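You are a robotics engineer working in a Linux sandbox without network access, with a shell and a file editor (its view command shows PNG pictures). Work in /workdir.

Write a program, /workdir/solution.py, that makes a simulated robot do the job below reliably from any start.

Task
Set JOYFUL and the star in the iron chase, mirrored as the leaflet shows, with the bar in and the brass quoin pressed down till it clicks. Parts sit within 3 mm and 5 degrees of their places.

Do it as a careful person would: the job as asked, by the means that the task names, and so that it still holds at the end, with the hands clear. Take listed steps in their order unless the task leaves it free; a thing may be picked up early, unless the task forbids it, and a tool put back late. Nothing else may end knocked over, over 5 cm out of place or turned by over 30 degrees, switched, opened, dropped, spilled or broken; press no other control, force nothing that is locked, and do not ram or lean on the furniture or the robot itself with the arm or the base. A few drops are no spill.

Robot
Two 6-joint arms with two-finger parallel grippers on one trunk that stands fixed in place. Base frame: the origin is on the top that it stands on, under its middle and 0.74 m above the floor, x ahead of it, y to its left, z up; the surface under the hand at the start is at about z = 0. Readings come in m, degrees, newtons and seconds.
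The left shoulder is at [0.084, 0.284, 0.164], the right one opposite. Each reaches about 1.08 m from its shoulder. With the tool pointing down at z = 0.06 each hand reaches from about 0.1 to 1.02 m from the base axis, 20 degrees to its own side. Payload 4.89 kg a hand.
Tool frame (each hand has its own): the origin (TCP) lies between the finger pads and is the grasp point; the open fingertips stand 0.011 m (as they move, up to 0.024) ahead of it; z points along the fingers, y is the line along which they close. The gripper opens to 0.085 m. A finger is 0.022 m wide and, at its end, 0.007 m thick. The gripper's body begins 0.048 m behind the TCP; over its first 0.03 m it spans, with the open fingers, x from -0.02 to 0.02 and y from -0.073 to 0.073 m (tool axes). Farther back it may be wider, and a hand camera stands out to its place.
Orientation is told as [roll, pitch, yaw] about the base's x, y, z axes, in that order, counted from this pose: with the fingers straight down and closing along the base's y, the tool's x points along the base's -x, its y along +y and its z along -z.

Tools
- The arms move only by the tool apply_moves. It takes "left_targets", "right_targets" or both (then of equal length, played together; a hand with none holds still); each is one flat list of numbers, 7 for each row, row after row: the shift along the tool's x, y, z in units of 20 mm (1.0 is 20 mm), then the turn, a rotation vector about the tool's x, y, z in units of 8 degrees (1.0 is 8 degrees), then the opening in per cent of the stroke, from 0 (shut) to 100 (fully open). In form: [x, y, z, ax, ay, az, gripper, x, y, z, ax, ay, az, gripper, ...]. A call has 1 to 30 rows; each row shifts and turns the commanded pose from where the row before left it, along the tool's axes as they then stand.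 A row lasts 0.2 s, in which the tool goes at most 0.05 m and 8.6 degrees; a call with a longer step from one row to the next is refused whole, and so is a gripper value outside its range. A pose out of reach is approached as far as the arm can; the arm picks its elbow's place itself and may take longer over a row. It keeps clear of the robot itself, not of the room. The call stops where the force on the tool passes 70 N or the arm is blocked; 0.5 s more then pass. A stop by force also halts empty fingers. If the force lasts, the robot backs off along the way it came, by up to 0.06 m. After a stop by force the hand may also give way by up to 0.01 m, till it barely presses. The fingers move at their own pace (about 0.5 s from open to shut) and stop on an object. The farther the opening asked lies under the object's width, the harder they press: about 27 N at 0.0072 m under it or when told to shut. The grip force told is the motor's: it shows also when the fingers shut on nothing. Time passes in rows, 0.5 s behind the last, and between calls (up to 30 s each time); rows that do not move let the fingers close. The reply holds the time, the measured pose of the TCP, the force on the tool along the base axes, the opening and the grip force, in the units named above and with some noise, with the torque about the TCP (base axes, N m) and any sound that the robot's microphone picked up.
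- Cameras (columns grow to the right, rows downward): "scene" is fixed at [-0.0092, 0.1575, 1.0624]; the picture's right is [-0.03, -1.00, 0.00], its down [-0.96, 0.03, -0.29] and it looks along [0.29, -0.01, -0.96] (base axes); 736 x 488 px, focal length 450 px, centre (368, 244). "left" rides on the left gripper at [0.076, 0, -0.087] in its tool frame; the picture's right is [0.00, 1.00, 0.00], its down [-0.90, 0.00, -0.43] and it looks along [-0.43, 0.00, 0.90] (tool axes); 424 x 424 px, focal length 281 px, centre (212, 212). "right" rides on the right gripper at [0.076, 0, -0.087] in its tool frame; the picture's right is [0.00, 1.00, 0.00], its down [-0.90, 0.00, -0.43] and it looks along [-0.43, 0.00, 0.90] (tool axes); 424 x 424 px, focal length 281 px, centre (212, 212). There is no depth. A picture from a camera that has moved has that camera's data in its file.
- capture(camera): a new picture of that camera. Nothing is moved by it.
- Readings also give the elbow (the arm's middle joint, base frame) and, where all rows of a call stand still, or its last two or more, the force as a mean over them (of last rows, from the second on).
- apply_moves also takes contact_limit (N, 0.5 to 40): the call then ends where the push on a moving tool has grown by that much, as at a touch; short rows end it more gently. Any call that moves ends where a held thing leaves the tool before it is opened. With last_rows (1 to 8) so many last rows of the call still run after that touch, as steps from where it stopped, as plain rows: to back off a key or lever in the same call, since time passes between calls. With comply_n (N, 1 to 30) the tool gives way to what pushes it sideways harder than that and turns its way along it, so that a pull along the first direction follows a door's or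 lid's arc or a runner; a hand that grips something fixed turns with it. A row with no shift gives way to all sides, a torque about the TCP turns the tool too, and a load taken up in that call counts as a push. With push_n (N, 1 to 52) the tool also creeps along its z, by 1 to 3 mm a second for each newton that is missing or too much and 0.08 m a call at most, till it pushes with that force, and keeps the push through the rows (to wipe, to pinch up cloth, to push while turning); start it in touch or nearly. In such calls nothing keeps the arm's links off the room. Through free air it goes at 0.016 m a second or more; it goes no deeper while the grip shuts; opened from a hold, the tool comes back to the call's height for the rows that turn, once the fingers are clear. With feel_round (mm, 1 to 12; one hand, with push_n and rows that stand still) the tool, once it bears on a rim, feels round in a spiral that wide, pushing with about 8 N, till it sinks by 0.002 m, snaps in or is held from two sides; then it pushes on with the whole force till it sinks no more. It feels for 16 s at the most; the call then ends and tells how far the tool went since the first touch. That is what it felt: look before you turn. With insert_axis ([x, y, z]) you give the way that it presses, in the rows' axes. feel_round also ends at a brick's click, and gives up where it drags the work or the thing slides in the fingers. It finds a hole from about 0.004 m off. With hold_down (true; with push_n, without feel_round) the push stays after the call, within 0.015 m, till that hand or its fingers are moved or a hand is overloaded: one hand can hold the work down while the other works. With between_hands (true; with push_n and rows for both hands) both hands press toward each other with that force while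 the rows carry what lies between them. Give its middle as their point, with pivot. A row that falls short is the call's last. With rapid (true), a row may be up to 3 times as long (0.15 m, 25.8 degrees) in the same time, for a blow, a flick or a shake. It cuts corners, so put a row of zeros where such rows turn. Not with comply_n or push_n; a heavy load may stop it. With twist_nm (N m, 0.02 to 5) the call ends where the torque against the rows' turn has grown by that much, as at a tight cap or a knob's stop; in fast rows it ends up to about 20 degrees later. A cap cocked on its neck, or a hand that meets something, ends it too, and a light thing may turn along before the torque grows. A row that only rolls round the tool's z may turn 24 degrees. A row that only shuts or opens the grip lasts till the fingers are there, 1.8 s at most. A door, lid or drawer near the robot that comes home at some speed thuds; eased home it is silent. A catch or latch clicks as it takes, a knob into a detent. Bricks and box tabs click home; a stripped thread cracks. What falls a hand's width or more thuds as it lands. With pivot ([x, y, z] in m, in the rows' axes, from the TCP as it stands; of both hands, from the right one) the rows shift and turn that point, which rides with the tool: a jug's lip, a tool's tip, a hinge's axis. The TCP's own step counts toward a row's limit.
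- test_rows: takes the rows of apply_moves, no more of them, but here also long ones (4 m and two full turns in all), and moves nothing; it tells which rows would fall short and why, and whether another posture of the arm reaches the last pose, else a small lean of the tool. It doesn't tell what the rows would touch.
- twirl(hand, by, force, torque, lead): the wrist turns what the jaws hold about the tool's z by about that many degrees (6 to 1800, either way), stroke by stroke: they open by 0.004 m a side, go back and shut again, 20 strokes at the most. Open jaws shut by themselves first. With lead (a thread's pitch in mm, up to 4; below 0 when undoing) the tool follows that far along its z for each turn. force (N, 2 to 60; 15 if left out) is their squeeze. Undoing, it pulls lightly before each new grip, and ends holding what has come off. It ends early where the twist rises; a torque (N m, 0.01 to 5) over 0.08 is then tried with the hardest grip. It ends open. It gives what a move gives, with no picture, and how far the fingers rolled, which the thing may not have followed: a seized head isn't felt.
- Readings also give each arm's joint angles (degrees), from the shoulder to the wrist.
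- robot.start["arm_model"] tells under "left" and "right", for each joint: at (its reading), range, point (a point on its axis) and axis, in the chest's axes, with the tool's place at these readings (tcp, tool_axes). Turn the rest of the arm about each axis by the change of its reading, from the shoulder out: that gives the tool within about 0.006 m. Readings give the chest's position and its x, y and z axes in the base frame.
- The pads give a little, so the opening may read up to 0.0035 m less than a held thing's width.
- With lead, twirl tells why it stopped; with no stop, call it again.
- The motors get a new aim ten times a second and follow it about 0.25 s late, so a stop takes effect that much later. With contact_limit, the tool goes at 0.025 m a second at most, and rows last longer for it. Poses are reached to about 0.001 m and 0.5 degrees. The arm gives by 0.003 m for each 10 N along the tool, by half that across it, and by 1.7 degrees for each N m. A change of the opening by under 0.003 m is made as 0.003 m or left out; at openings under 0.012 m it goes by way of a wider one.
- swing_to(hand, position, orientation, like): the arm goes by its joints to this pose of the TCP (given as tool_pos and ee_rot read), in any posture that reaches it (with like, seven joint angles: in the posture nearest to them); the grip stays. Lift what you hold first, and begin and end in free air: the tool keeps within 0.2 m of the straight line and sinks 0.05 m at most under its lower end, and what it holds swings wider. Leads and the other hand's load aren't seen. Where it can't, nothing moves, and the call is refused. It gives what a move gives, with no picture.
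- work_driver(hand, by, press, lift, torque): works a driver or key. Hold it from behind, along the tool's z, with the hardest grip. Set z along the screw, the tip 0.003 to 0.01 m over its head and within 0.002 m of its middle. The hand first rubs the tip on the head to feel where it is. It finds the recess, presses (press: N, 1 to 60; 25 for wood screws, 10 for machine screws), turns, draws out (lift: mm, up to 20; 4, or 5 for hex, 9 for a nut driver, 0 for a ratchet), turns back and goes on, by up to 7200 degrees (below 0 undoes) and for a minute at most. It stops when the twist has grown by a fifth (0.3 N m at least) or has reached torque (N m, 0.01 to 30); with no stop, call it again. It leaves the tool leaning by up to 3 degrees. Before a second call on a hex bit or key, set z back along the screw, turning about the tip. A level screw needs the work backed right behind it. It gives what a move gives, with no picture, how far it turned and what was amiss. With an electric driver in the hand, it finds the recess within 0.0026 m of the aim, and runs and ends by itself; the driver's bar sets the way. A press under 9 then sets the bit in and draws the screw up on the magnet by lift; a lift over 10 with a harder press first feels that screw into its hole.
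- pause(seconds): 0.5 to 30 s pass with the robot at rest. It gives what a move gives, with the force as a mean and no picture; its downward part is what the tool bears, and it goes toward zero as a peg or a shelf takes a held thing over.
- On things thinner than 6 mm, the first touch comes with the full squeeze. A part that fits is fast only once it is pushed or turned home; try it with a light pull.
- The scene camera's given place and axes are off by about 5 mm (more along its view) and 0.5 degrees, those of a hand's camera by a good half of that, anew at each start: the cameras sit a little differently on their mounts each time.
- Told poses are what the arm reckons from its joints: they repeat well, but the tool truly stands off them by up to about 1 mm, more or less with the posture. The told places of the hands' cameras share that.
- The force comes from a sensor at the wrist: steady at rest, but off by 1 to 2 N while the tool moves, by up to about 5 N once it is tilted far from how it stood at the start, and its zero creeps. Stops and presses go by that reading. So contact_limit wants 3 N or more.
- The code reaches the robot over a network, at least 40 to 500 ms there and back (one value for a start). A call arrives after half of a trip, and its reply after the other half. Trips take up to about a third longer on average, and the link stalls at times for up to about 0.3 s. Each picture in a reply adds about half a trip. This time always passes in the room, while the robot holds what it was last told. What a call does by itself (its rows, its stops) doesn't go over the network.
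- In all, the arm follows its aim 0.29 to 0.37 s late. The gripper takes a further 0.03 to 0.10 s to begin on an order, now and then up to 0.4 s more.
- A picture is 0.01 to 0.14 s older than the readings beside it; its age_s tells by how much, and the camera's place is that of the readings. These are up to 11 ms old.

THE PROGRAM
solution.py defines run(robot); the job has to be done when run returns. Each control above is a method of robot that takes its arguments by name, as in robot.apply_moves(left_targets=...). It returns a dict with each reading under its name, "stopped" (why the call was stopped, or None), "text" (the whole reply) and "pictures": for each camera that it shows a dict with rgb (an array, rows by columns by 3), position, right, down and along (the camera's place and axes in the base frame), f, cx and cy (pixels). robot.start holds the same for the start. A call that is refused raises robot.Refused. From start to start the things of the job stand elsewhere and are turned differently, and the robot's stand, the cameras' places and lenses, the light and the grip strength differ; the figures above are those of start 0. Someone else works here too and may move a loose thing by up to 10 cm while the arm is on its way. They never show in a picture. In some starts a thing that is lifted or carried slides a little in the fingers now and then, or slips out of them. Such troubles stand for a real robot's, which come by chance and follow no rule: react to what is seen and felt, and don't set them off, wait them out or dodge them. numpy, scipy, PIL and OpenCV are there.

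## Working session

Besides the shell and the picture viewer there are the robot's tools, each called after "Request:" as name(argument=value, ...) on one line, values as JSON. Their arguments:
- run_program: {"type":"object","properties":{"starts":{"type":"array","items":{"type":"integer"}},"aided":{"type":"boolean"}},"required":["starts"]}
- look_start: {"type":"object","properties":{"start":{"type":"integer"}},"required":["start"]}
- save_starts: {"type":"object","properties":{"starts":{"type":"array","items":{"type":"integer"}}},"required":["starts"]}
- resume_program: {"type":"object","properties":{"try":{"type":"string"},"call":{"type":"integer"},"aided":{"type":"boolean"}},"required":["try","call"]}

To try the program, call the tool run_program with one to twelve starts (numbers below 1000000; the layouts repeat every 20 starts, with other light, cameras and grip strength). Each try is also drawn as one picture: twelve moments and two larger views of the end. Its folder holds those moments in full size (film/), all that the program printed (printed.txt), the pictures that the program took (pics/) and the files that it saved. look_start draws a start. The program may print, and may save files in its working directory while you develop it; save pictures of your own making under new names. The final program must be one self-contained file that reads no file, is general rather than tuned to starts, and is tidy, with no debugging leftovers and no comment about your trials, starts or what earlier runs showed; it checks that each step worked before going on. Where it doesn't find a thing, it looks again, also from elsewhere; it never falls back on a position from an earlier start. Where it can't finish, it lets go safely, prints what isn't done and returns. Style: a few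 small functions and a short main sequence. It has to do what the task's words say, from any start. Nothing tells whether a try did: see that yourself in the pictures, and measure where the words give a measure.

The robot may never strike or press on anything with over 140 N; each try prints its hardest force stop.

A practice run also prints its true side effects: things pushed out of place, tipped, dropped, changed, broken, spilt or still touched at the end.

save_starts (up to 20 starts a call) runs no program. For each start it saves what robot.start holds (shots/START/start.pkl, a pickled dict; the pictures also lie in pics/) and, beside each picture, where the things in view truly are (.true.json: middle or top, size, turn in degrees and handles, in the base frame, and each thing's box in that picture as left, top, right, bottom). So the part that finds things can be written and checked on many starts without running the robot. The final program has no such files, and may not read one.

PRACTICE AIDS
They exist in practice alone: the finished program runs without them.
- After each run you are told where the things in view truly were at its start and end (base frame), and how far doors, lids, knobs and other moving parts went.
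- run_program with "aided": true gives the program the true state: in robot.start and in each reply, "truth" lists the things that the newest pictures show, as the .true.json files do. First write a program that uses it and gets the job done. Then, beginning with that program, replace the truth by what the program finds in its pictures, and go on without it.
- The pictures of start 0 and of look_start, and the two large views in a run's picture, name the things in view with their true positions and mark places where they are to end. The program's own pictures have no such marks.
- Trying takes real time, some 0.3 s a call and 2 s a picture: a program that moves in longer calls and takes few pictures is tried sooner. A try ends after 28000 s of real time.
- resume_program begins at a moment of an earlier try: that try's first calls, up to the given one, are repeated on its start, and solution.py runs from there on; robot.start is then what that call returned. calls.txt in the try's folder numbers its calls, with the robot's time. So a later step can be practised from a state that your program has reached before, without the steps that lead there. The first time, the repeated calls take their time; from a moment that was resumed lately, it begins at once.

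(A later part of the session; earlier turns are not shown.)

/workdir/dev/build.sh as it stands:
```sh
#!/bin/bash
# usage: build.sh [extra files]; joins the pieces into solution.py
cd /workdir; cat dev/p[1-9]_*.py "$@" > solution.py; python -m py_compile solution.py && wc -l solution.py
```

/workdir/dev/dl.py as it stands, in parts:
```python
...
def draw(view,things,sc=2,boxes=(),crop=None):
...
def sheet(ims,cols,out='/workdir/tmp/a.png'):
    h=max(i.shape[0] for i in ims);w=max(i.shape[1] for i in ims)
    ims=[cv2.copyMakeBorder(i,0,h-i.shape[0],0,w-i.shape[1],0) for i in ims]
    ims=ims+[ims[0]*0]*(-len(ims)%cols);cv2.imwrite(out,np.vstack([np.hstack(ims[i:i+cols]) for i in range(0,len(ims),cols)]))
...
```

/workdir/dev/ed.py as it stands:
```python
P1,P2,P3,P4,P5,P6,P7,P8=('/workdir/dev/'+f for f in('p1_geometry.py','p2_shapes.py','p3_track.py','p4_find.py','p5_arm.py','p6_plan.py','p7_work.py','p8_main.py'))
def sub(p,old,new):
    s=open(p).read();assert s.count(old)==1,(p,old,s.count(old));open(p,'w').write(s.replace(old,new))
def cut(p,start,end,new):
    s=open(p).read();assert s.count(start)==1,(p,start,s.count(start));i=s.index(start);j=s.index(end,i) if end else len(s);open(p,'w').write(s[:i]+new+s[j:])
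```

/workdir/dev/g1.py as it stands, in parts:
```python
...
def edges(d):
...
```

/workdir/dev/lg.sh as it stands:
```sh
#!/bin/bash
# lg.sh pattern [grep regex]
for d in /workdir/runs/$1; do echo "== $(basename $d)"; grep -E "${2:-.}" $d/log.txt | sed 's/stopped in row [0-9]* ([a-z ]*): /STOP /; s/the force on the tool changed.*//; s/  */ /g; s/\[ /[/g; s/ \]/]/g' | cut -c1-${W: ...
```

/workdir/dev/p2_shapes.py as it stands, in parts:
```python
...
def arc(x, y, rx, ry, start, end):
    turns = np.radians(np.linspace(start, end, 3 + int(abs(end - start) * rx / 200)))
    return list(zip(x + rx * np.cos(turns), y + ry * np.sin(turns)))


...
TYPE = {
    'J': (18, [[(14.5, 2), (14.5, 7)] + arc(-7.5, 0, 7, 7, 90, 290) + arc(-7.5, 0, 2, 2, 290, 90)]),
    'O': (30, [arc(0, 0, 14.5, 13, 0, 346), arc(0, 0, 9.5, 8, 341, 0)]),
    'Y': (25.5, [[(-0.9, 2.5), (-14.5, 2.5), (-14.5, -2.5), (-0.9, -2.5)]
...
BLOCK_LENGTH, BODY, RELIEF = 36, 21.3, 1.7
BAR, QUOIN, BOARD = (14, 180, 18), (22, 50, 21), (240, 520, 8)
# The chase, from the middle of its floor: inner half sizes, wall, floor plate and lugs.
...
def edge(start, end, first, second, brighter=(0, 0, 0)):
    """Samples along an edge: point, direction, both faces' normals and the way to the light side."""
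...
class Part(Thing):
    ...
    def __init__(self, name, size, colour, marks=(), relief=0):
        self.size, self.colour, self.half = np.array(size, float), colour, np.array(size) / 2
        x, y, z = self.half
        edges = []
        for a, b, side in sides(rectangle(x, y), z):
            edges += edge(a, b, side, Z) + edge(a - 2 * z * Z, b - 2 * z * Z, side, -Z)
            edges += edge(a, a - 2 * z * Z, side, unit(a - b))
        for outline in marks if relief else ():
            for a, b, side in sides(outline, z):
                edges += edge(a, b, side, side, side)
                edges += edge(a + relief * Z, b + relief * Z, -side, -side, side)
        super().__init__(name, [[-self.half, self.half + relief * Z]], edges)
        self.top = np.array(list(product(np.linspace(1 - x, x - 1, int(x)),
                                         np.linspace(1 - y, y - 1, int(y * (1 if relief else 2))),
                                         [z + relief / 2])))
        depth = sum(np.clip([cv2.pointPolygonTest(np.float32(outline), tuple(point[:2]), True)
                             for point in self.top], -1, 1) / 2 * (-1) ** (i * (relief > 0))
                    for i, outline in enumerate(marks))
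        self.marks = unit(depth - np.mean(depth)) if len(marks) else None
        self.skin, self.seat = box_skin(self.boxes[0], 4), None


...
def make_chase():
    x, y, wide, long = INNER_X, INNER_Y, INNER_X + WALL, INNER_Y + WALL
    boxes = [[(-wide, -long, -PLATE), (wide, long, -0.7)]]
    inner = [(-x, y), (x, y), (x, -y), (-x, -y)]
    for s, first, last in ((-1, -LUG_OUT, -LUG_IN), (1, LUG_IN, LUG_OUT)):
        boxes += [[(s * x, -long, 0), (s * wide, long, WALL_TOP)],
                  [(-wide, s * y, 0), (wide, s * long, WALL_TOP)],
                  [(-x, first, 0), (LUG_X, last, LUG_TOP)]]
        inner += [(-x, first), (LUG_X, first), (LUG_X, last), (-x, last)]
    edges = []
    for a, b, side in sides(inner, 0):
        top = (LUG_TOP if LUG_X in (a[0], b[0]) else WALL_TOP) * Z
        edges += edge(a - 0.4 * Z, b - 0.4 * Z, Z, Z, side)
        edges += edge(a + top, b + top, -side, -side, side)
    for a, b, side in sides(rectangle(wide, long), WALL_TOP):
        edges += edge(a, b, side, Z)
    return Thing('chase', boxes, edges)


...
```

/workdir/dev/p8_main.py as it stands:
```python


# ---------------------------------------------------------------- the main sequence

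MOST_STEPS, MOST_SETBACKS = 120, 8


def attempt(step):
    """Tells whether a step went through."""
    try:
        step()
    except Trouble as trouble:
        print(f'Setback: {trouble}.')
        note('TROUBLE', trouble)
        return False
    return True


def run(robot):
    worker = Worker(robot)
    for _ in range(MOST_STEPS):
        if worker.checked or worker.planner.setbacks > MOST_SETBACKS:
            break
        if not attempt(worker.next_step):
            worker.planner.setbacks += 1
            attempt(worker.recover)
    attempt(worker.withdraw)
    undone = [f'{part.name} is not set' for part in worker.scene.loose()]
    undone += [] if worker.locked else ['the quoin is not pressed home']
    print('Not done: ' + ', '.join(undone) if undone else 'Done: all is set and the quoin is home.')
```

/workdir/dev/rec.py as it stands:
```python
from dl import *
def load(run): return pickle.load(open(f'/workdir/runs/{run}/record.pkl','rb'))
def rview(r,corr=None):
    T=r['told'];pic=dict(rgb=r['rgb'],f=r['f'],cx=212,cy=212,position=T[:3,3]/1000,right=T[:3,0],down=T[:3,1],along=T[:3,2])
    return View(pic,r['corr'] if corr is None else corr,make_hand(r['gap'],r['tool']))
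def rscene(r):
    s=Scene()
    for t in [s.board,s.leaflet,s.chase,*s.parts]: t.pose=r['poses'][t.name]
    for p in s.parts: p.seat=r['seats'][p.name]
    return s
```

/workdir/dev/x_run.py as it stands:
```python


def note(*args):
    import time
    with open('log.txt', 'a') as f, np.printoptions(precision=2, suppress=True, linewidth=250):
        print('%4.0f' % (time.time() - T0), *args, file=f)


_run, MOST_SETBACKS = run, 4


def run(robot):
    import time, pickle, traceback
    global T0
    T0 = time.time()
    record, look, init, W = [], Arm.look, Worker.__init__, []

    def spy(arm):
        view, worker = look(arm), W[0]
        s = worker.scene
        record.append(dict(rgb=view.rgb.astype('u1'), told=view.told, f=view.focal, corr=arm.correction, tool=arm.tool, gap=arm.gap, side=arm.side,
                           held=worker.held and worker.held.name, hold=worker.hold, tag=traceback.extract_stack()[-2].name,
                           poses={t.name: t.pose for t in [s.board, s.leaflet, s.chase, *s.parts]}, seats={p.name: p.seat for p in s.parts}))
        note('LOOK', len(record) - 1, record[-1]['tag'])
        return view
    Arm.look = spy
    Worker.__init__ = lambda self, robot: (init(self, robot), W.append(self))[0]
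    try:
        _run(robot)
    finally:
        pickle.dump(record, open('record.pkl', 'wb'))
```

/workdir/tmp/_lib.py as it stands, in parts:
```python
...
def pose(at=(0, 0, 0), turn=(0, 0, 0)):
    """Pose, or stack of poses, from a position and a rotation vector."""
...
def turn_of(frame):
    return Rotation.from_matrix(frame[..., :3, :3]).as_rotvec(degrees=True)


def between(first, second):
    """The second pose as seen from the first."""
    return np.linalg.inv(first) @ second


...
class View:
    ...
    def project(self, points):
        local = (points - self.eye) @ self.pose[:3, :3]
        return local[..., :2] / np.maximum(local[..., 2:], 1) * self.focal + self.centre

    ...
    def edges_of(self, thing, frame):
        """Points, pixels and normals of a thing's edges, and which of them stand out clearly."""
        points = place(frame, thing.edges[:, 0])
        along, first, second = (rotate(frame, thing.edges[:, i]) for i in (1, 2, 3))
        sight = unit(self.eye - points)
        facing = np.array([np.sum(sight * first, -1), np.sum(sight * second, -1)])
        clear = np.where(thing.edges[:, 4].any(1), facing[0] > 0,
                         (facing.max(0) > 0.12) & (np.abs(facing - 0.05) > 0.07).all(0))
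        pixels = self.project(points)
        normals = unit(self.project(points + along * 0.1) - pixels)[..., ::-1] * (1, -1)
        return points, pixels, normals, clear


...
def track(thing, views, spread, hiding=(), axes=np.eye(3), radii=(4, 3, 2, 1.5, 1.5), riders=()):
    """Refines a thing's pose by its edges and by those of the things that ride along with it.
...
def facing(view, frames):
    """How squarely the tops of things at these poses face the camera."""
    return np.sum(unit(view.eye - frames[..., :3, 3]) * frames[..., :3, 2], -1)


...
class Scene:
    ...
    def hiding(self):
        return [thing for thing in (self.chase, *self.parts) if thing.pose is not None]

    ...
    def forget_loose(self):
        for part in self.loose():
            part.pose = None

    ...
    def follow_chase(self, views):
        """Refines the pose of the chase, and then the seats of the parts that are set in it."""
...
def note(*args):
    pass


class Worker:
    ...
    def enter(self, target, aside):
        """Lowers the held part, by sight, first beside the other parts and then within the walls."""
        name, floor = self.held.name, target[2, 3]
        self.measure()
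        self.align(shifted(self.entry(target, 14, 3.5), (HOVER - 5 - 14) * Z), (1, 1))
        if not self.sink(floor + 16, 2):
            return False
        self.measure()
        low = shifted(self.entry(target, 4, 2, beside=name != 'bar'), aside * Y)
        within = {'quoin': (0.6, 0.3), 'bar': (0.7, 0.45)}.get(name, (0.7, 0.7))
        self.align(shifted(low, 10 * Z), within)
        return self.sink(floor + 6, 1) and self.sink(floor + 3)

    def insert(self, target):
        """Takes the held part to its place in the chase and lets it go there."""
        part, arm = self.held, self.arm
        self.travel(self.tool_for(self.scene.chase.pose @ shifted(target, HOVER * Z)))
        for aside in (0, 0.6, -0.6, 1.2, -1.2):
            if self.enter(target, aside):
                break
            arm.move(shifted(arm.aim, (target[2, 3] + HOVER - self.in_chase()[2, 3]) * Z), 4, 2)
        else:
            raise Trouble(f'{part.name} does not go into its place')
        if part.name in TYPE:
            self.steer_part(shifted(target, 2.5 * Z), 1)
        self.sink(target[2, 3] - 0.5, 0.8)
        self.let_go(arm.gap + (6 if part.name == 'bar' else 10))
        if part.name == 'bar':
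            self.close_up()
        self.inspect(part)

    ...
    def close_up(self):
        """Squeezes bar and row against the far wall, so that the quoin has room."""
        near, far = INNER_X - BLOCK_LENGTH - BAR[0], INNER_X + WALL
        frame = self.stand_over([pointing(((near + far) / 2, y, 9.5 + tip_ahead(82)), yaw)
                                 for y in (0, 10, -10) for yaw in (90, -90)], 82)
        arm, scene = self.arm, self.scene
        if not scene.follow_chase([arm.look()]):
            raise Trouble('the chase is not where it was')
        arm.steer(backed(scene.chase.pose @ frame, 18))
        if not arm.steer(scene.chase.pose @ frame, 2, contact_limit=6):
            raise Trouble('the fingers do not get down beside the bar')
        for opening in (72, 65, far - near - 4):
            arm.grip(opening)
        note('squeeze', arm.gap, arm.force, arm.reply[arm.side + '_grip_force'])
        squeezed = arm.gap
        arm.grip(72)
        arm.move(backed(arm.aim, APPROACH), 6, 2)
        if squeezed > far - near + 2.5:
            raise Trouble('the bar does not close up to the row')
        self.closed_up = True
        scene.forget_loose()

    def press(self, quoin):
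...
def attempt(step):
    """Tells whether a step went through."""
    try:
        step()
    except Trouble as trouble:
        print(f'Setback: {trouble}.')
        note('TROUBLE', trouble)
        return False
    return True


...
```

Request:
run_program(starts=[0,4,10,23])

```text
start 0: the program crashed; ended at 379 s after 264 calls; force stops 0; side effects: none; picture: runs/015_start0/film.png
truly, at the start (base frame, m): letter j block middle [0.296, 0.043, 0.02], turned 55.0 degrees; letter o block middle [0.399, -0.26, 0.016], turned -177.0 degrees; letter y block middle [0.138, 0.179, 0.018], turned -121.0 degrees; letter f block middle [0.249, -0.22, 0.02], turned -99.0 degrees; letter u block middle [0.265, 0.2, 0.02], turned -113.0 degrees; letter l block middle [0.364, 0.115, 0.02], turned -70.0 degrees; star block middle [0.28, 0.115, 0.02], turned -60.0 degrees; spacing bar middle [0.353, -0.025, 0.017], turned -90.0 degrees; brass quoin middle [0.319, -0.088, 0.019], turned 83.0 degrees; greeting in type leaflet middle [0.54, 0.027, 0.133], turned -94.0 degrees; envelope pack middle [0.57, 0.465, 0.01], turned -83.0 degrees; letterpress board middle [0.265, -0.025, 0.004], turned -90.0 degrees
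truly, at the end (base frame, m): letter j block middle [0.233, -0.107, 0.025], turned -90.0 degrees; letter o block middle [0.233, -0.083, 0.025], turned -90.0 degrees; letter y block middle [0.233, -0.055, 0.025], turned -90.0 degrees; letter f block middle [0.233, -0.03, 0.025], turned -90.0 degrees; letter u block middle [0.233, -0.004, 0.025], turned -90.0 degrees; letter l block middle [0.233, 0.02, 0.025], turned -90.0 degrees; star block middle [0.233, 0.047, 0.025], turned -90.0 degrees; spacing bar middle [0.208, -0.025, 0.022], turned -90.0 degrees; brass quoin middle [0.319, -0.088, 0.019], turned 83.0 degrees; iron chase middle [0.214, -0.025, 0.017], turned -90.0 degrees; letterpress board middle [0.265, -0.025, 0.004], turned -90.0 degrees; greeting in type leaflet middle [0.54, 0.027, 0.133], turned -94.0 degrees; jute twine middle [0.58, -0.455, 0.037], turned 90.0 degrees
Traceback (most recent call last):
  File "solution.py", line 1558, in run
    _run(robot)
    ~~~~^^^^^^^
  File "solution.py", line 1523, in run
    if not attempt(worker.next_step):
           ~~~~~~~^^^^^^^^^^^^^^^^^^
  File "solution.py", line 1510, in attempt
    step()
    ~~~~^^
  File "solution.py", line 1498, in next_step
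    self.advance(loose[0])
    ~~~~~~~~~~~~^^^^^^^^^^
  File "solution.py", line 1391, in advance
    return self.insert(target)
           ~~~~~~~~~~~^^^^^^^^
  File "solution.py", line 1373, in insert
    self.inspect(part)
    ~~~~~~~~~~~~^^^^^^
  File "solution.py", line 1377, in inspect
    if not (self.scene.follow_chase(views) and self.scene.check_seat(views, part)):
                                               ~~~~~~~~~~~~~~~~~~~~~^^^^^^^^^^^^^
  File "solution.py", line 816, in check_seat
    turns = between(self.chase.pose @ alike(part), part.pose)
  File "solution.py", line 40, in between
    return np.linalg.inv(first) @ second
           ~~~~~~~~~~~~~~~~~~~~~^~~~~~~~
ValueError: matmul: Input operand 1 does not have enough dimensions (has 0, gufunc core with signature (n?,k),(k,m?)->(n?,m?) requires 1)

start 4: the program crashed; ended at 403 s after 265 calls; force stops 0; side effects: none; picture: runs/015_start4/film.png
truly, at the start (base frame, m): letter j block middle [0.426, -0.014, 0.02], turned 169.0 degrees; letter y block middle [0.335, 0.078, 0.02], turned 175.0 degrees; letter f block middle [0.344, -0.229, 0.02], turned -74.0 degrees; letter l block middle [0.377, -0.3, 0.02], turned -10.0 degrees; star block middle [0.305, -0.005, 0.02], turned 67.0 degrees; spacing bar middle [0.403, -0.175, 0.017], turned -90.0 degrees; brass quoin middle [0.357, -0.104, 0.019], turned -62.0 degrees; greeting in type leaflet middle [0.583, -0.164, 0.133], turned -89.0 degrees; envelope pack middle [0.62, 0.315, 0.01], turned -83.0 degrees; jute twine middle [0.63, -0.605, 0.037], turned 90.0 degrees
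truly, at the end (base frame, m): letter j block middle [0.283, -0.259, 0.025], turned -90.0 degrees; letter o block middle [0.283, -0.234, 0.025], turned -90.0 degrees; letter y block middle [0.283, -0.206, 0.025], turned -90.0 degrees; letter f block middle [0.283, -0.182, 0.025], turned -90.0 degrees; letter u block middle [0.283, -0.157, 0.025], turned -90.0 degrees; letter l block middle [0.283, -0.132, 0.025], turned -90.0 degrees; star block middle [0.283, -0.105, 0.025], turned -90.0 degrees; spacing bar middle [0.258, -0.177, 0.022], turned -90.0 degrees; brass quoin middle [0.357, -0.104, 0.019], turned -62.0 degrees; iron chase middle [0.265, -0.177, 0.017], turned -90.0 degrees; letterpress board middle [0.315, -0.175, 0.004], turned -90.0 degrees; greeting in type leaflet middle [0.583, -0.164, 0.133], turned -89.0 degrees; envelope pack middle [0.62, 0.315, 0.01], turned -83.0 degrees
Traceback (most recent call last):
  File "solution.py", line 1558, in run
    _run(robot)
    ~~~~^^^^^^^
  File "solution.py", line 1523, in run
    if not attempt(worker.next_step):
           ~~~~~~~^^^^^^^^^^^^^^^^^^
  File "solution.py", line 1510, in attempt
    step()
    ~~~~^^
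  File "solution.py", line 1498, in next_step
    self.advance(loose[0])
    ~~~~~~~~~~~~^^^^^^^^^^
  File "solution.py", line 1391, in advance
    return self.insert(target)
           ~~~~~~~~~~~^^^^^^^^
  File "solution.py", line 1373, in insert
    self.inspect(part)
    ~~~~~~~~~~~~^^^^^^
  File "solution.py", line 1377, in inspect
    if not (self.scene.follow_chase(views) and self.scene.check_seat(views, part)):
                                               ~~~~~~~~~~~~~~~~~~~~~^^^^^^^^^^^^^
  File "solution.py", line 816, in check_seat
    turns = between(self.chase.pose @ alike(part), part.pose)
  File "solution.py", line 40, in between
    return np.linalg.inv(first) @ second
           ~~~~~~~~~~~~~~~~~~~~~^~~~~~~~
ValueError: matmul: Input operand 1 does not have enough dimensions (has 0, gufunc core with signature (n?,k),(k,m?)->(n?,m?) requires 1)

start 10: the program ran to its end; ended at 260 s after 130 calls; force stops 0; side effects: none; picture: runs/015_start10/film.png
truly, at the start (base frame, m): letter j block middle [0.463, -0.02, 0.009], turned -90.0 degrees; letter o block middle [0.223, -0.423, 0.02], turned 6.0 degrees; letter y block middle [0.207, 0.002, 0.02], turned -67.0 degrees; letter f block middle [0.325, -0.325, 0.02], turned -170.0 degrees; letter u block middle [0.337, 0.076, 0.02], turned -178.0 degrees; letter l block middle [0.419, -0.379, 0.02], turned -120.0 degrees; star block middle [0.302, 0.015, 0.02], turned -136.0 degrees; spacing bar middle [0.403, -0.175, 0.017], turned -90.0 degrees; brass quoin middle [0.349, -0.093, 0.019], turned 88.0 degrees; greeting in type leaflet middle [0.59, -0.164, 0.133], turned -84.0 degrees; envelope pack middle [0.62, 0.315, 0.01], turned -83.0 degrees; jute twine middle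 [0.63, -0.605, 0.037], turned 90.0 degrees; letterpress board middle [0.315, -0.175, 0.004], turned -90.0 degrees
truly, at the end (base frame, m): letter j block middle [0.463, -0.02, 0.009], turned -90.0 degrees; letter o block middle [0.223, -0.423, 0.02], turned 6.0 degrees; letter y block middle [0.207, 0.002, 0.02], turned -67.0 degrees; letter f block middle [0.325, -0.325, 0.02], turned -170.0 degrees; letter u block middle [0.337, 0.076, 0.02], turned -178.0 degrees; letter l block middle [0.419, -0.379, 0.02], turned -120.0 degrees; star block middle [0.302, 0.015, 0.02], turned -136.0 degrees; spacing bar middle [0.403, -0.175, 0.017], turned -90.0 degrees; brass quoin middle [0.349, -0.093, 0.019], turned 88.0 degrees; greeting in type leaflet middle [0.59, -0.164, 0.133], turned -84.0 degrees; envelope pack middle [0.62, 0.315, 0.01], turned -83.0 degrees
Setback: J does not lie where it was seen.
Setback: J does not lie where it was seen.
Setback: not all that is needed next is to be seen.
Setback: J does not lie where it was seen.
Setback: J does not lie where it was seen.
Not done: J is not set, O is not set, Y is not set, F is not set, U is not set, L is not set, star is not set, bar is not set, quoin is not set, the quoin is not pressed home

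start 23: the program crashed; ended at 433 s after 267 calls; force stops 0; side effects: none; picture: runs/015_start23/film.png
truly, at the start (base frame, m): letter j block middle [0.274, 0.106, 0.02], turned 106.0 degrees; letter o block middle [0.201, 0.064, 0.02], turned -163.0 degrees; letter y block middle [0.352, 0.183, 0.02], turned 30.0 degrees; letter f block middle [0.266, -0.243, 0.02], turned -121.0 degrees; letter u block middle [0.295, 0.182, 0.02], turned 47.0 degrees; letter l block middle [0.362, -0.2, 0.02], turned -128.0 degrees; star block middle [0.371, 0.078, 0.02], turned -180.0 degrees; spacing bar middle [0.394, -0.059, 0.014], turned 97.0 degrees; brass quoin middle [0.301, -0.075, 0.019], turned -90.0 degrees; greeting in type leaflet middle [0.548, -0.01, 0.133], turned -90.0 degrees; envelope pack middle [0.57, 0.415, 0.01], turned -83.0 degrees; letterpress board middle [0.265, -0.075, 0.004], turned -90.0 degrees; iron chase middle [0.215, -0.075, 0.017], turned -90.0 degrees
truly, at the end (base frame, m): letter j block middle [0.233, -0.157, 0.025], turned -90.0 degrees; letter o block middle [0.233, -0.132, 0.025], turned 90.0 degrees; letter y block middle [0.233, -0.104, 0.025], turned -90.0 degrees; letter f block middle [0.233, -0.08, 0.025], turned -90.0 degrees; letter u block middle [0.233, -0.055, 0.025], turned -90.0 degrees; letter l block middle [0.233, -0.03, 0.025], turned -90.0 degrees; star block middle [0.233, -0.003, 0.025], turned -90.0 degrees; spacing bar middle [0.208, -0.075, 0.022], turned 90.0 degrees; brass quoin middle [0.301, -0.075, 0.019], turned -90.0 degrees; iron chase middle [0.215, -0.075, 0.017], turned -90.0 degrees; letterpress board middle [0.265, -0.075, 0.004], turned -90.0 degrees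; greeting in type leaflet middle [0.548, -0.01, 0.133], turned -90.0 degrees
Traceback (most recent call last):
  File "solution.py", line 1558, in run
    _run(robot)
    ~~~~^^^^^^^
  File "solution.py", line 1523, in run
    if not attempt(worker.next_step):
           ~~~~~~~^^^^^^^^^^^^^^^^^^
  File "solution.py", line 1510, in attempt
    step()
    ~~~~^^
  File "solution.py", line 1498, in next_step
    self.advance(loose[0])
    ~~~~~~~~~~~~^^^^^^^^^^
  File "solution.py", line 1391, in advance
    return self.insert(target)
           ~~~~~~~~~~~^^^^^^^^
  File "solution.py", line 1373, in insert
    self.inspect(part)
    ~~~~~~~~~~~~^^^^^^
  File "solution.py", line 1377, in inspect
    if not (self.scene.follow_chase(views) and self.scene.check_seat(views, part)):
                                               ~~~~~~~~~~~~~~~~~~~~~^^^^^^^^^^^^^
  File "solution.py", line 816, in check_seat
    turns = between(self.chase.pose @ alike(part), part.pose)
  File "solution.py", line 40, in between
    return np.linalg.inv(first) @ second
           ~~~~~~~~~~~~~~~~~~~~~^~~~~~~~
ValueError: matmul: Input operand 1 does not have enough dimensions (has 0, gufunc core with signature (n?,k),(k,m?)->(n?,m?) requires 1)
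```

```bash
cd /workdir/dev && python - <<'EOF'
from ed import *
sub(P7,"""        self.closed_up = True
        scene.forget_loose()
""","""        self.closed_up, scene.parts[-1].pose = True, None
""")
sub(P8,"    except Trouble as trouble:\n","    except Exception as trouble:\n")
sub(P8,"note('TROUBLE', trouble)","note('TROUBLE', trouble, '' if isinstance(trouble, Trouble) else __import__('traceback').format_exc())")
EOF
cd ..; dev/lg.sh 015_start10 'LOOK|found J|confirm|TROUBLE|plan|no way|mount' | head -70
```

```text
== 015_start10
 6 LOOK 0 look_down
 16 LOOK 1 measure_camera
 18 LOOK 2 measure_camera
 20 LOOK 3 measure_camera
 23 LOOK 4 measure_camera
 24 mount left 0.9600515463917526 [265.2 -174.5 13.87] 0.12514377579017355
 30 LOOK 5 measure_camera
 33 LOOK 6 measure_camera
 36 LOOK 7 measure_camera
 39 LOOK 8 measure_camera
 39 mount right 0.829938900203666 [265.76 -174.7 13.97] 0.1012770801492363
 42 LOOK 9 look_down
 44 LOOK 10 look_down
 46 LOOK 11 look_down
 57 found J 0.61 [465. -19. 9.] -83/90 False
 66 LOOK 12 pick
 66 confirm J 0.16
 66 TROUBLE J does not lie where it was seen
 71 LOOK 13 look_down
 73 LOOK 14 look_down
 75 LOOK 15 look_down
 92 found J 0.42 [465. -20. 9.] 97/90 False
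 105 LOOK 16 pick
 105 confirm J 0.37
 105 TROUBLE J does not lie where it was seen
 110 LOOK 17 look_down
 112 LOOK 18 look_down
 114 LOOK 19 look_down
 143 LOOK 20 look_down
 143 no way left [459.01 -174.37 281.89] False
 146 LOOK 21 look_down
 176 TROUBLE not all that is needed next is to be seen
 195 LOOK 22 look_down
 197 LOOK 23 look_down
 206 found J 0.60 [464. -20. 9.] -83/90 False
 219 LOOK 24 pick
 219 confirm J 0.19
 219 TROUBLE J does not lie where it was seen
 227 LOOK 25 look_down
 230 LOOK 26 look_down
 233 LOOK 27 look_down
 249 found J 0.40 [463. -20. 9.] 97/90 False
 265 LOOK 28 pick
 265 confirm J 0.38
 265 TROUBLE J does not lie where it was seen
```

```bash
cd /workdir && cat > dev/sh.py <<'EOF'
from rec import *
# sh.py run part looks... : crops around a part, raw and with the model at the recorded pose
R=load(sys.argv[1]);ims=[];name=sys.argv[2];last=None
idx=list(map(int,sys.argv[3:]))
for i in idx:
    r=R[i];s=rscene(r);v=rview(r);p=[p for p in [s.chase]+s.parts if p.name==name][0]
    if r['held']==name:p.pose=r['tool']@r['hold']
    if p.pose is None:p.pose=next(k['poses'][name] for k in R[i:] if k['poses'][name] is not None)
    sc=int(np.clip(np.linalg.norm(v.eye-p.pose[:3,3])/70,2,6));x,y=np.int32(423-v.project(p.pose[:3,3]))*sc
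    crop=lambda im:im[max(y-150,0):y+150,max(x-170,0):x+170]
    ims+=[crop(draw(v,[],sc=sc)),crop(draw(v,[p],sc=sc))]
sheet(ims,4)
EOF
export OMP_NUM_THREADS=1; python dev/sh.py 015_start10 J 9 10 11 12 13 14 16 22
```

```text
(no output)
```

View /workdir/tmp/a.png

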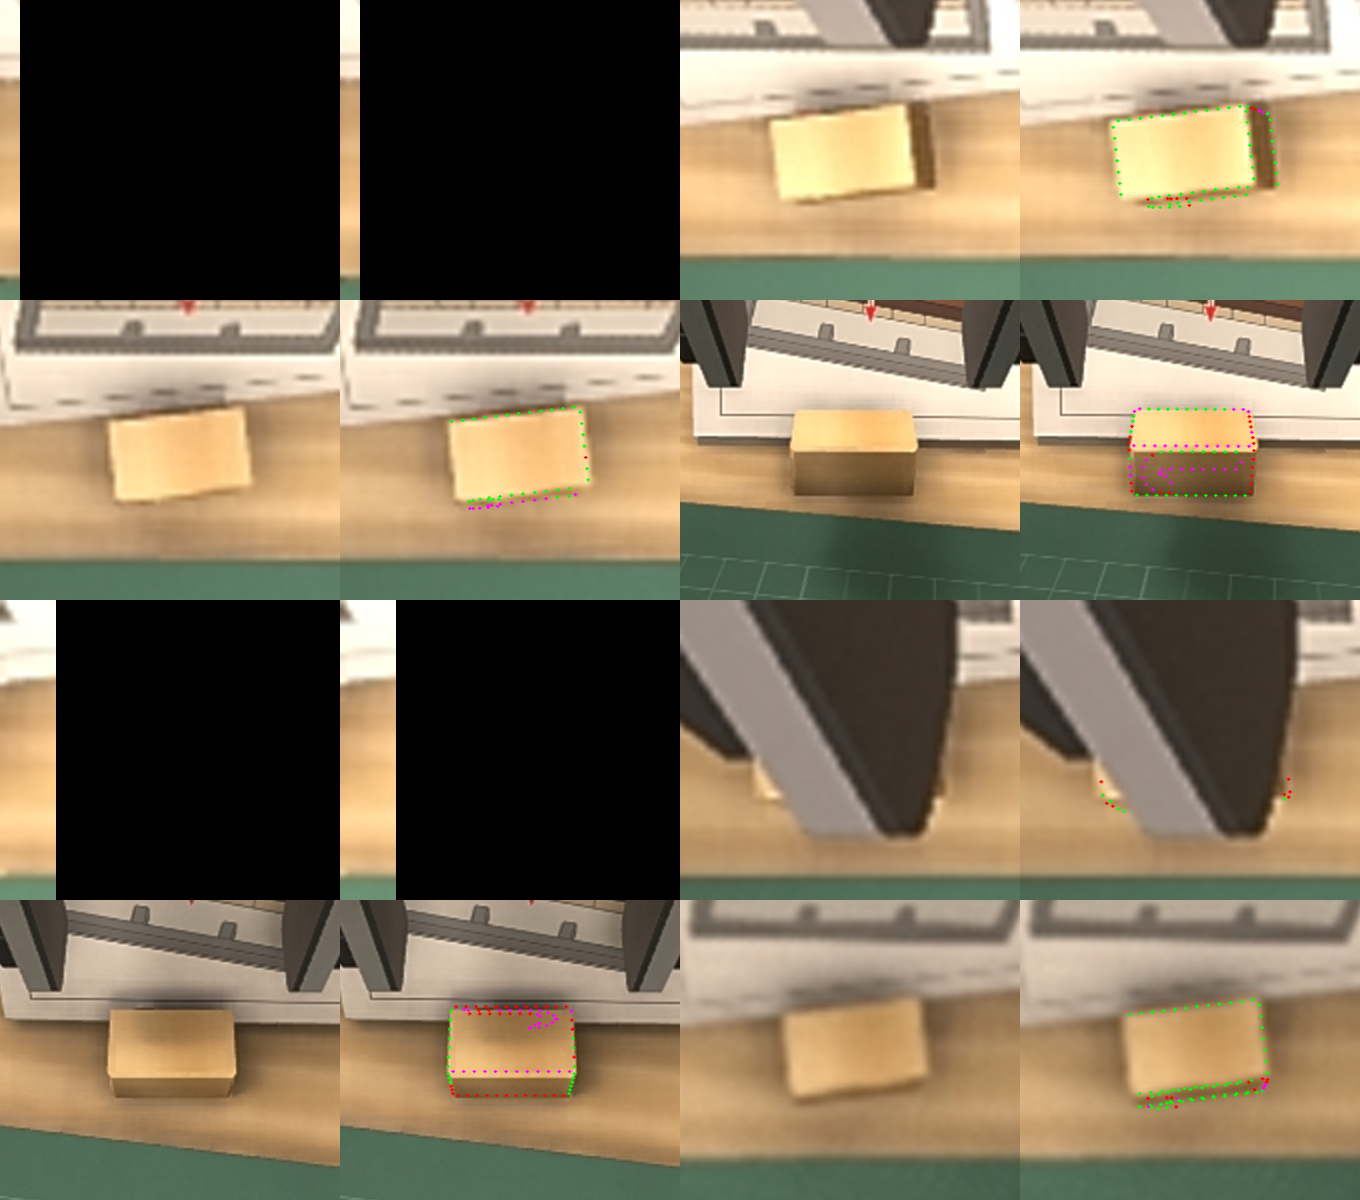

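```bash
cd /workdir/dev && python - <<'EOF'
from ed import *
sub(P2,"edges += edge(a, b, side, side, side)","edges += edge(a, b, side, Z, side)")
sub(P2,"edges += edge(a + relief * Z, b + relief * Z, -side, -side, side)","edges += edge(a + relief * Z, b + relief * Z, -side, Z, side)")
sub(P2,"edges += edge(a + top, b + top, -side, -side, side)","edges += edge(a + top, b + top, -side, Z, side)")
sub(P3,"clear = np.where(thing.edges[:, 4].any(1), facing[0] > 0,","clear = np.where(thing.edges[:, 4].any(1), (facing[0] > 0) & (facing[1] > 0.3),")
EOF
cd ..; export OMP_NUM_THREADS=1; python dev/cal.py 015_start0 015_start4 | awk '{printf "%s %s %s %s | ", $3,$4,$6,$7}'
```

```text
J 0.89 20.1 0.1 | O 0.86 16.86 19.1 | Y 0.90 18.93 18.7 | F 0.93 19.41 0.6 | U 0.90 19.82 0.8 | L 0.92 19.63 0.6 | star 0.98 19.64 0.8 | J 0.92 19.61 0.2 | O 0.85 20.28 0.7 | Y 0.86 19.72 0.8 | F 0.92 19.75 0.8 | U 0.83 19.63 0.5 | L 0.94 19.85 0.8 | star 0.97 19.43 0.7 | 
```

View /workdir/tmp/a.png

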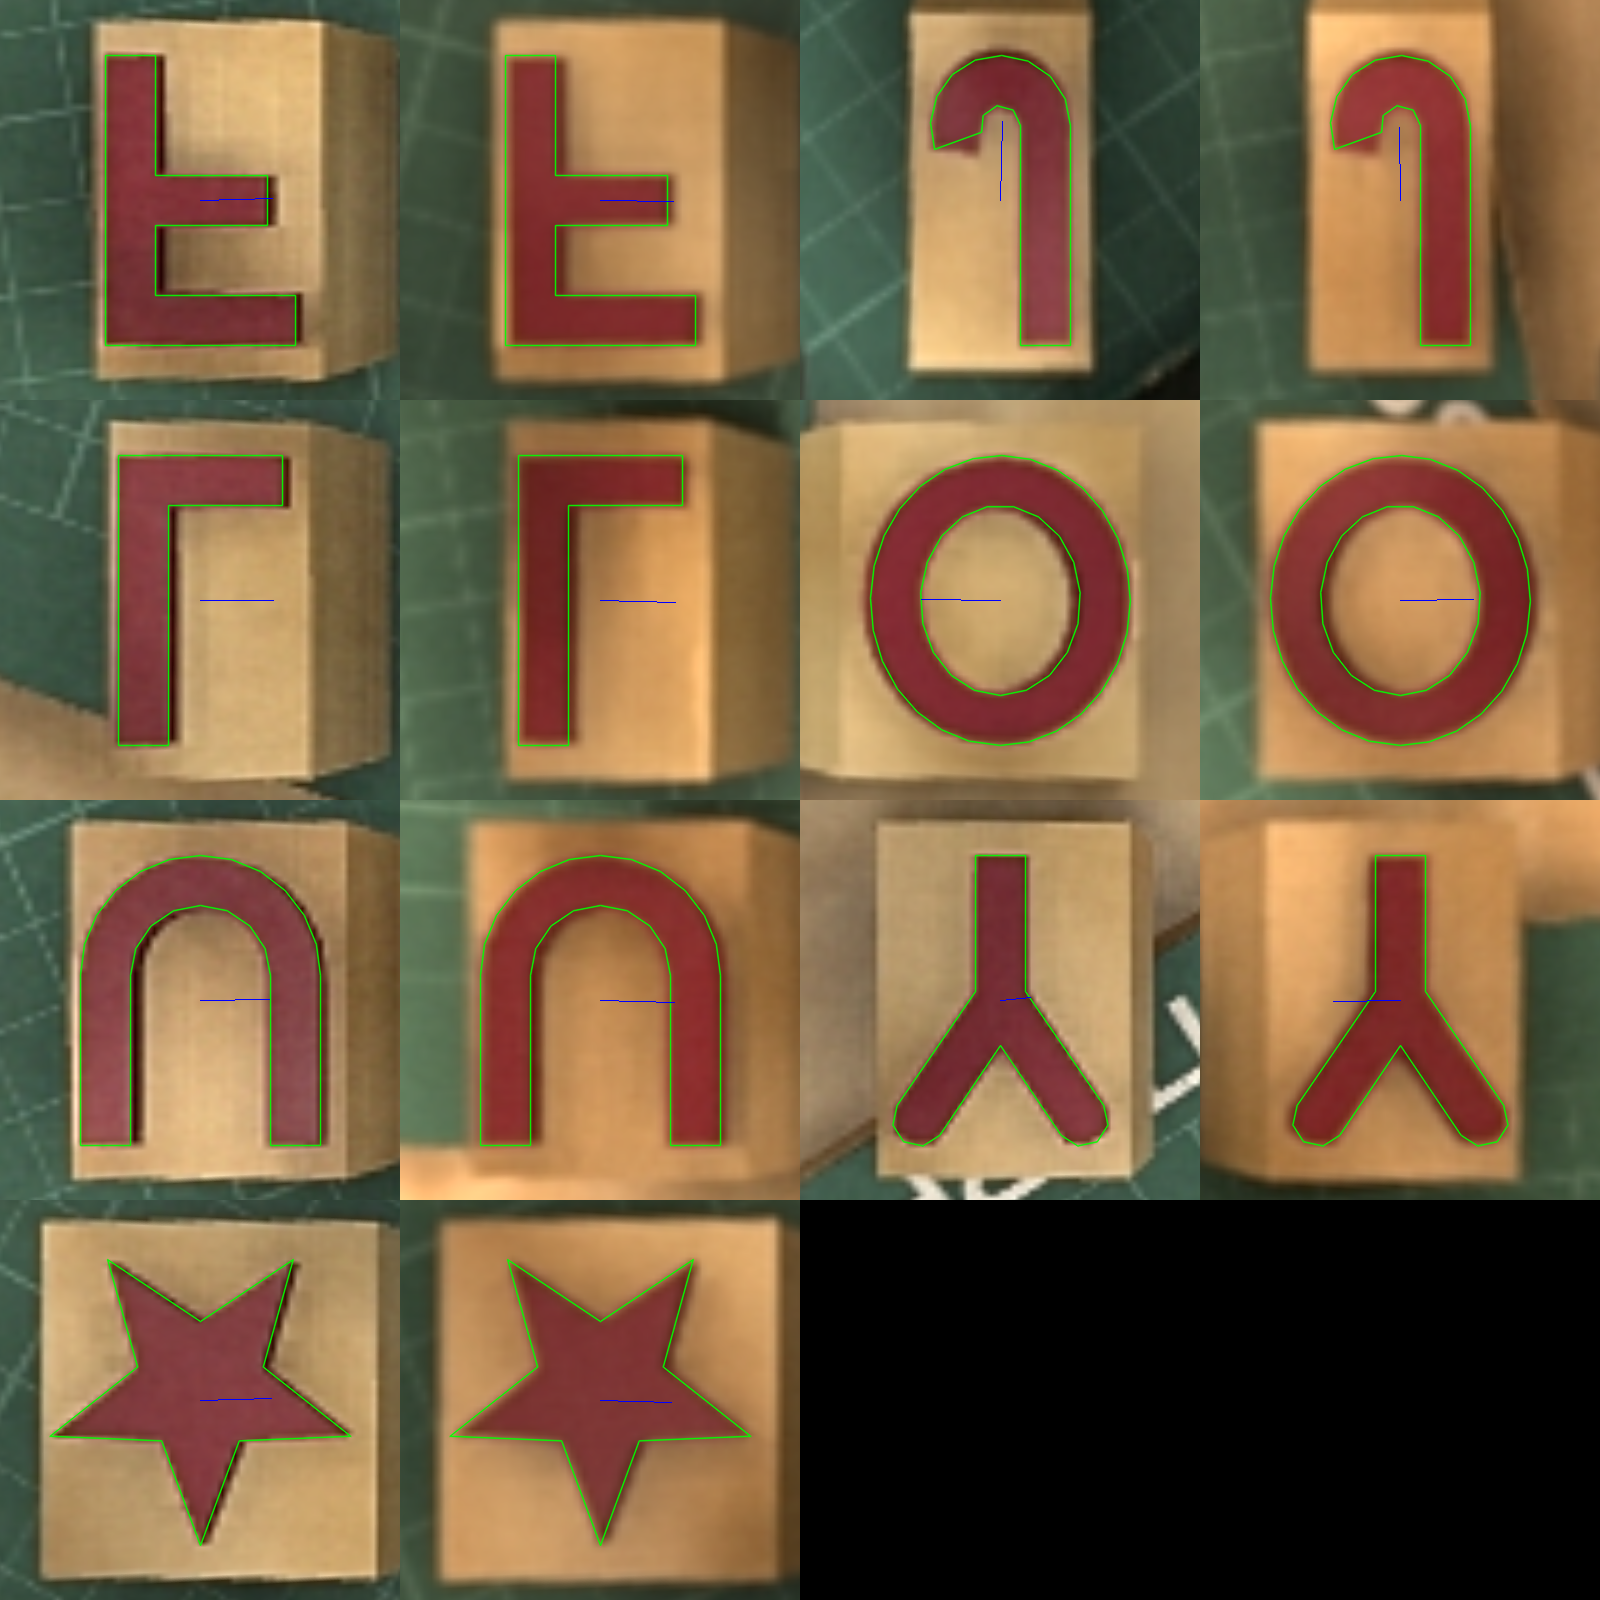

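```bash
cd /workdir && grep -h mount runs/01[0-5]*/log.txt | awk '{print $3, substr($4,1,4), $(NF-1)}' | tr '\n' ';'; echo; cat > dev/t9.py <<'EOF'
from rec import *
for run in sys.argv[1:]:
  R=load(run);out=[]
  for i,r in enumerate(R):
    if r['tag']!='measure' or R[i-1]['tag']=='measure' and R[i-2]['tag']=='measure':continue
    if R[i-1]['tag']!='measure':hold=r['hold']
    s=rscene(r);v=rview(r);p=[p for p in s.parts if p.name==r['held']][0]
    p.pose=r['tool']@hold;s.follow_chase([v]);ax=r['tool'][:3,:3]
    f0,c=track(p,[v],(1,.05,.1,.02,.1,.05),s.hiding(),ax);d0=(between(r['tool'],p.pose)-hold)[:3,3]
    p.pose=r['tool']@hold
    f,c=track(p,[v],(2,.05,2,.02,5,.05),s.hiding(),ax,(6,4,3,2,1.5,1.5))
    h=between(r['tool'],p.pose);d=(h-hold)[:3,3]
    out.append('%s %.2f x%+.1f / %.2f x%+.1f z%+.1f r%+.1f'%(p.name.ljust(4),f0,d0[0],f,d[0],d[2],turn_of(h@np.linalg.inv(hold))[1]))
  print(run);[print('  ',' | '.join(out[k:k+4])) for k in range(0,len(out),4)]
EOF
export OMP_NUM_THREADS=1; python dev/t9.py 014_start3 015_start0 015_start4 015_start23
```

```text
left 0.79 13.08];right 0.84 13.75];left 0.76 12.75];right 0.86 ];left 0.84 13.07];right 0.82 13.83];left 0.80 13.36];right 0.87 13.65];left 0.92 ];right 0.89 13.43];left 0.96 13.87];right 0.82 13.97];left 0.94 ];right 0.92 ];left 0.96 13.58];right 0.81 13.41];
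014_start3
   J    0.60 x-1.7 / 0.66 x-1.3 z-1.0 r-1.2 | J    0.62 x-1.5 / 0.73 x-1.2 z-1.1 r-1.2 | O    0.51 x-0.2 / 0.76 x+0.7 z-1.8 r-1.8 | O    0.54 x-0.2 / 0.75 x+0.7 z-1.8 r-1.8
   Y    0.62 x+1.1 / 0.71 x+0.3 z+1.4 r-0.2 | Y    0.58 x+1.1 / 0.64 x+0.5 z+1.0 r-0.6 | F    0.66 x-0.4 / 0.70 x-0.3 z-0.2 r-1.1 | F    0.57 x-0.4 / 0.59 x+0.2 z-1.0 r-1.6
   U    0.62 x+0.3 / 0.62 x+0.2 z+0.1 r-0.2 | U    0.66 x+1.2 / 0.70 x+0.8 z+0.8 r-0.0 | L    0.72 x-0.3 / 0.78 x+0.4 z-1.2 r-0.4 | L    0.65 x-0.3 / 0.71 x+0.3 z-1.0 r-0.1
   star 0.69 x+0.1 / 0.74 x-0.3 z+0.7 r+0.2 | star 0.69 x+0.2 / 0.77 x+0.2 z+0.4 r+1.5
015_start0
   J    0.73 x+0.2 / 0.79 x+0.5 z-0.6 r-0.7 | J    0.68 x+0.4 / 0.74 x+0.3 z-0.4 r-0.9 | O    0.76 x+0.4 / 0.79 x+0.3 z+0.1 r-1.0 | O    0.76 x+0.6 / 0.77 x+0.4 z+0.1 r-0.7
   Y    0.73 x+0.4 / 0.75 x+0.4 z-0.3 r-1.1 | Y    0.76 x+0.4 / 0.79 x+0.1 z+0.3 r-0.8 | F    0.81 x+0.2 / 0.86 x+0.5 z-0.7 r-1.0 | F    0.78 x+0.1 / 0.83 x+0.4 z-0.5 r-0.9
   U    0.75 x+0.6 / 0.79 x+0.9 z-0.6 r-0.3 | U    0.69 x+0.5 / 0.70 x+0.7 z-0.3 r-0.3 | L    0.66 x+0.0 / 0.79 x+0.4 z-0.6 r-1.4 | L    0.65 x+0.1 / 0.77 x+0.5 z-0.6 r-1.3
   star 0.73 x+0.1 / 0.86 x+0.7 z-0.9 r-0.5 | star 0.70 x+0.1 / 0.84 x+0.7 z-1.0 r-0.5 | bar  0.69 x-0.6 / 0.72 x+0.1 z-0.4 r-0.1 | bar  0.68 x-0.6 / 0.73 x-0.4 z-0.8 r+0.3
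015_start4
   J    0.71 x+1.1 / 0.76 x+1.2 z-0.4 r-0.6 | J    0.63 x+1.1 / 0.68 x+1.2 z-0.3 r-0.6 | O    0.68 x+1.7 / 0.84 x+0.9 z+1.1 r-1.4 | O    0.69 x+1.7 / 0.84 x+0.9 z+1.1 r-1.3
   Y    0.69 x+1.0 / 0.85 x-0.3 z+1.4 r-1.6 | Y    0.78 x+1.0 / 0.82 x+0.2 z+1.2 r-0.2 | F    0.60 x+0.8 / 0.64 x+1.2 z-0.7 r-0.9 | F    0.51 x+0.7 / 0.57 x+1.3 z-0.9 r-1.4
   U    0.55 x+0.8 / 0.71 x+0.0 z+1.5 r+0.1 | U    0.56 x+0.8 / 0.73 x-0.0 z+1.7 r+0.2 | L    0.71 x-0.9 / 0.71 x-0.7 z-0.3 r-0.7 | L    0.59 x-0.9 / 0.61 x-0.4 z-0.8 r-1.8
   star 0.79 x-0.4 / 0.83 x-0.1 z-0.5 r-0.4 | star 0.76 x-0.4 / 0.81 x-0.1 z-0.5 r-0.5 | bar  0.84 x+0.9 / 0.93 x+0.7 z-0.7 r+0.9 | bar  0.85 x+0.9 / 0.98 x+0.7 z-0.7 r+1.3
015_start23
   J    0.74 x+0.2 / 0.89 x+1.0 z-1.3 r-1.4 | J    0.74 x+0.4 / 0.73 x+0.5 z-0.2 r-0.8 | O    0.79 x+0.2 / 0.85 x+0.6 z-0.7 r-0.7 | O    0.80 x+0.2 / 0.85 x+0.5 z-0.6 r-0.6
   Y    0.71 x-0.4 / 0.74 x+0.0 z-1.0 r-1.5 | Y    0.75 x-0.4 / 0.77 x-0.4 z-0.2 r-1.0 | F    0.76 x+0.1 / 0.77 x+0.1 z-0.1 r-0.3 | F    0.64 x+0.1 / 0.65 x+0.1 z-0.1 r-0.7
   U    0.72 x-0.2 / 0.73 x-0.2 z+0.1 r-0.2 | U    0.74 x-0.1 / 0.74 x-0.3 z+0.3 r-0.3 | L    0.79 x-0.4 / 0.81 x-0.2 z-0.5 r-0.6 | L    0.75 x-0.3 / 0.81 x+0.4 z-1.0 r+0.2
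   star 0.80 x-0.2 / 0.80 x+0.1 z-0.4 r+0.3 | star 0.85 x-0.2 / 0.89 x+0.5 z-0.8 r+0.6 | bar  0.70 x+0.2 / 0.86 x+0.1 z-1.3 r-0.7 | bar  0.86 x+0.7 / 0.86 x+0.7 z+0.3 r+0.2
   bar  0.96 x+0.7 / 0.97 x+0.7 z-0.0 r+0.2
```

```bash
cd /workdir/dev && python - <<'EOF'
from ed import *
sub(P2,"(240, 520, 8)","(240, 520, 8.5)")
sub(P2,"[[(14.5, 2), (14.5, 7)] + arc(-7.5, 0, 7, 7, 90, 290) + arc(-7.5, 0, 2, 2, 290, 90)]","[[(14.5, 2), (14.5, 7)] + arc(-7.7, 0, 7, 7, 90, 270) + [(-4.8, -7), (-4.8, -2)]\n               + arc(-7.7, 0, 2, 2, 270, 90)]")
sub(P2,"[arc(0, 0, 14.5, 13, 0, 346), arc(0, 0, 9.5, 8, 341, 0)]","[arc(0, 0, 14.65, 13.05, 0, 346), arc(0, 0, 9.6, 8, 341, 0)]")
sub(P7,"for aside in (0, 0.6, -0.6, 1.2, -1.2):","for aside in (0 * X, 0.6 * Y, -0.6 * Y, 0.7 * X, -0.7 * X, 1.2 * Y, -1.2 * Y):")
sub(P7,"beside=name != 'bar'), aside * Y)","beside=name != 'bar'), aside)")
EOF
cd ..; export OMP_NUM_THREADS=1; python dev/cal.py 015_start0 015_start4 015_start23 | awk '{printf "%s %s %s %s | ", $3,$4,$6,$7}'; bash dev/build.sh dev/x_run.py
```

```text
J 0.90 19.96 0.1 | O 0.85 16.6 19.3 | Y 0.90 18.93 18.7 | F 0.93 19.41 0.6 | U 0.90 19.82 0.8 | L 0.92 19.63 0.6 | star 0.98 19.64 0.8 | J 0.93 19.51 0.2 | O 0.84 20.1 0.6 | Y 0.86 19.72 0.8 | F 0.92 19.75 0.8 | U 0.83 19.63 0.5 | L 0.94 19.85 0.8 | star 0.97 19.43 0.7 | J 0.89 19.21 0.3 | O 0.90 19.17 0.6 | Y 0.94 18.78 0.2 | F 0.96 18.95 0.9 | U 0.82 18.49 0.3 | L 0.94 19.38 0.5 | star 0.89 19.11 0.3 | 1560 solution.py
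```

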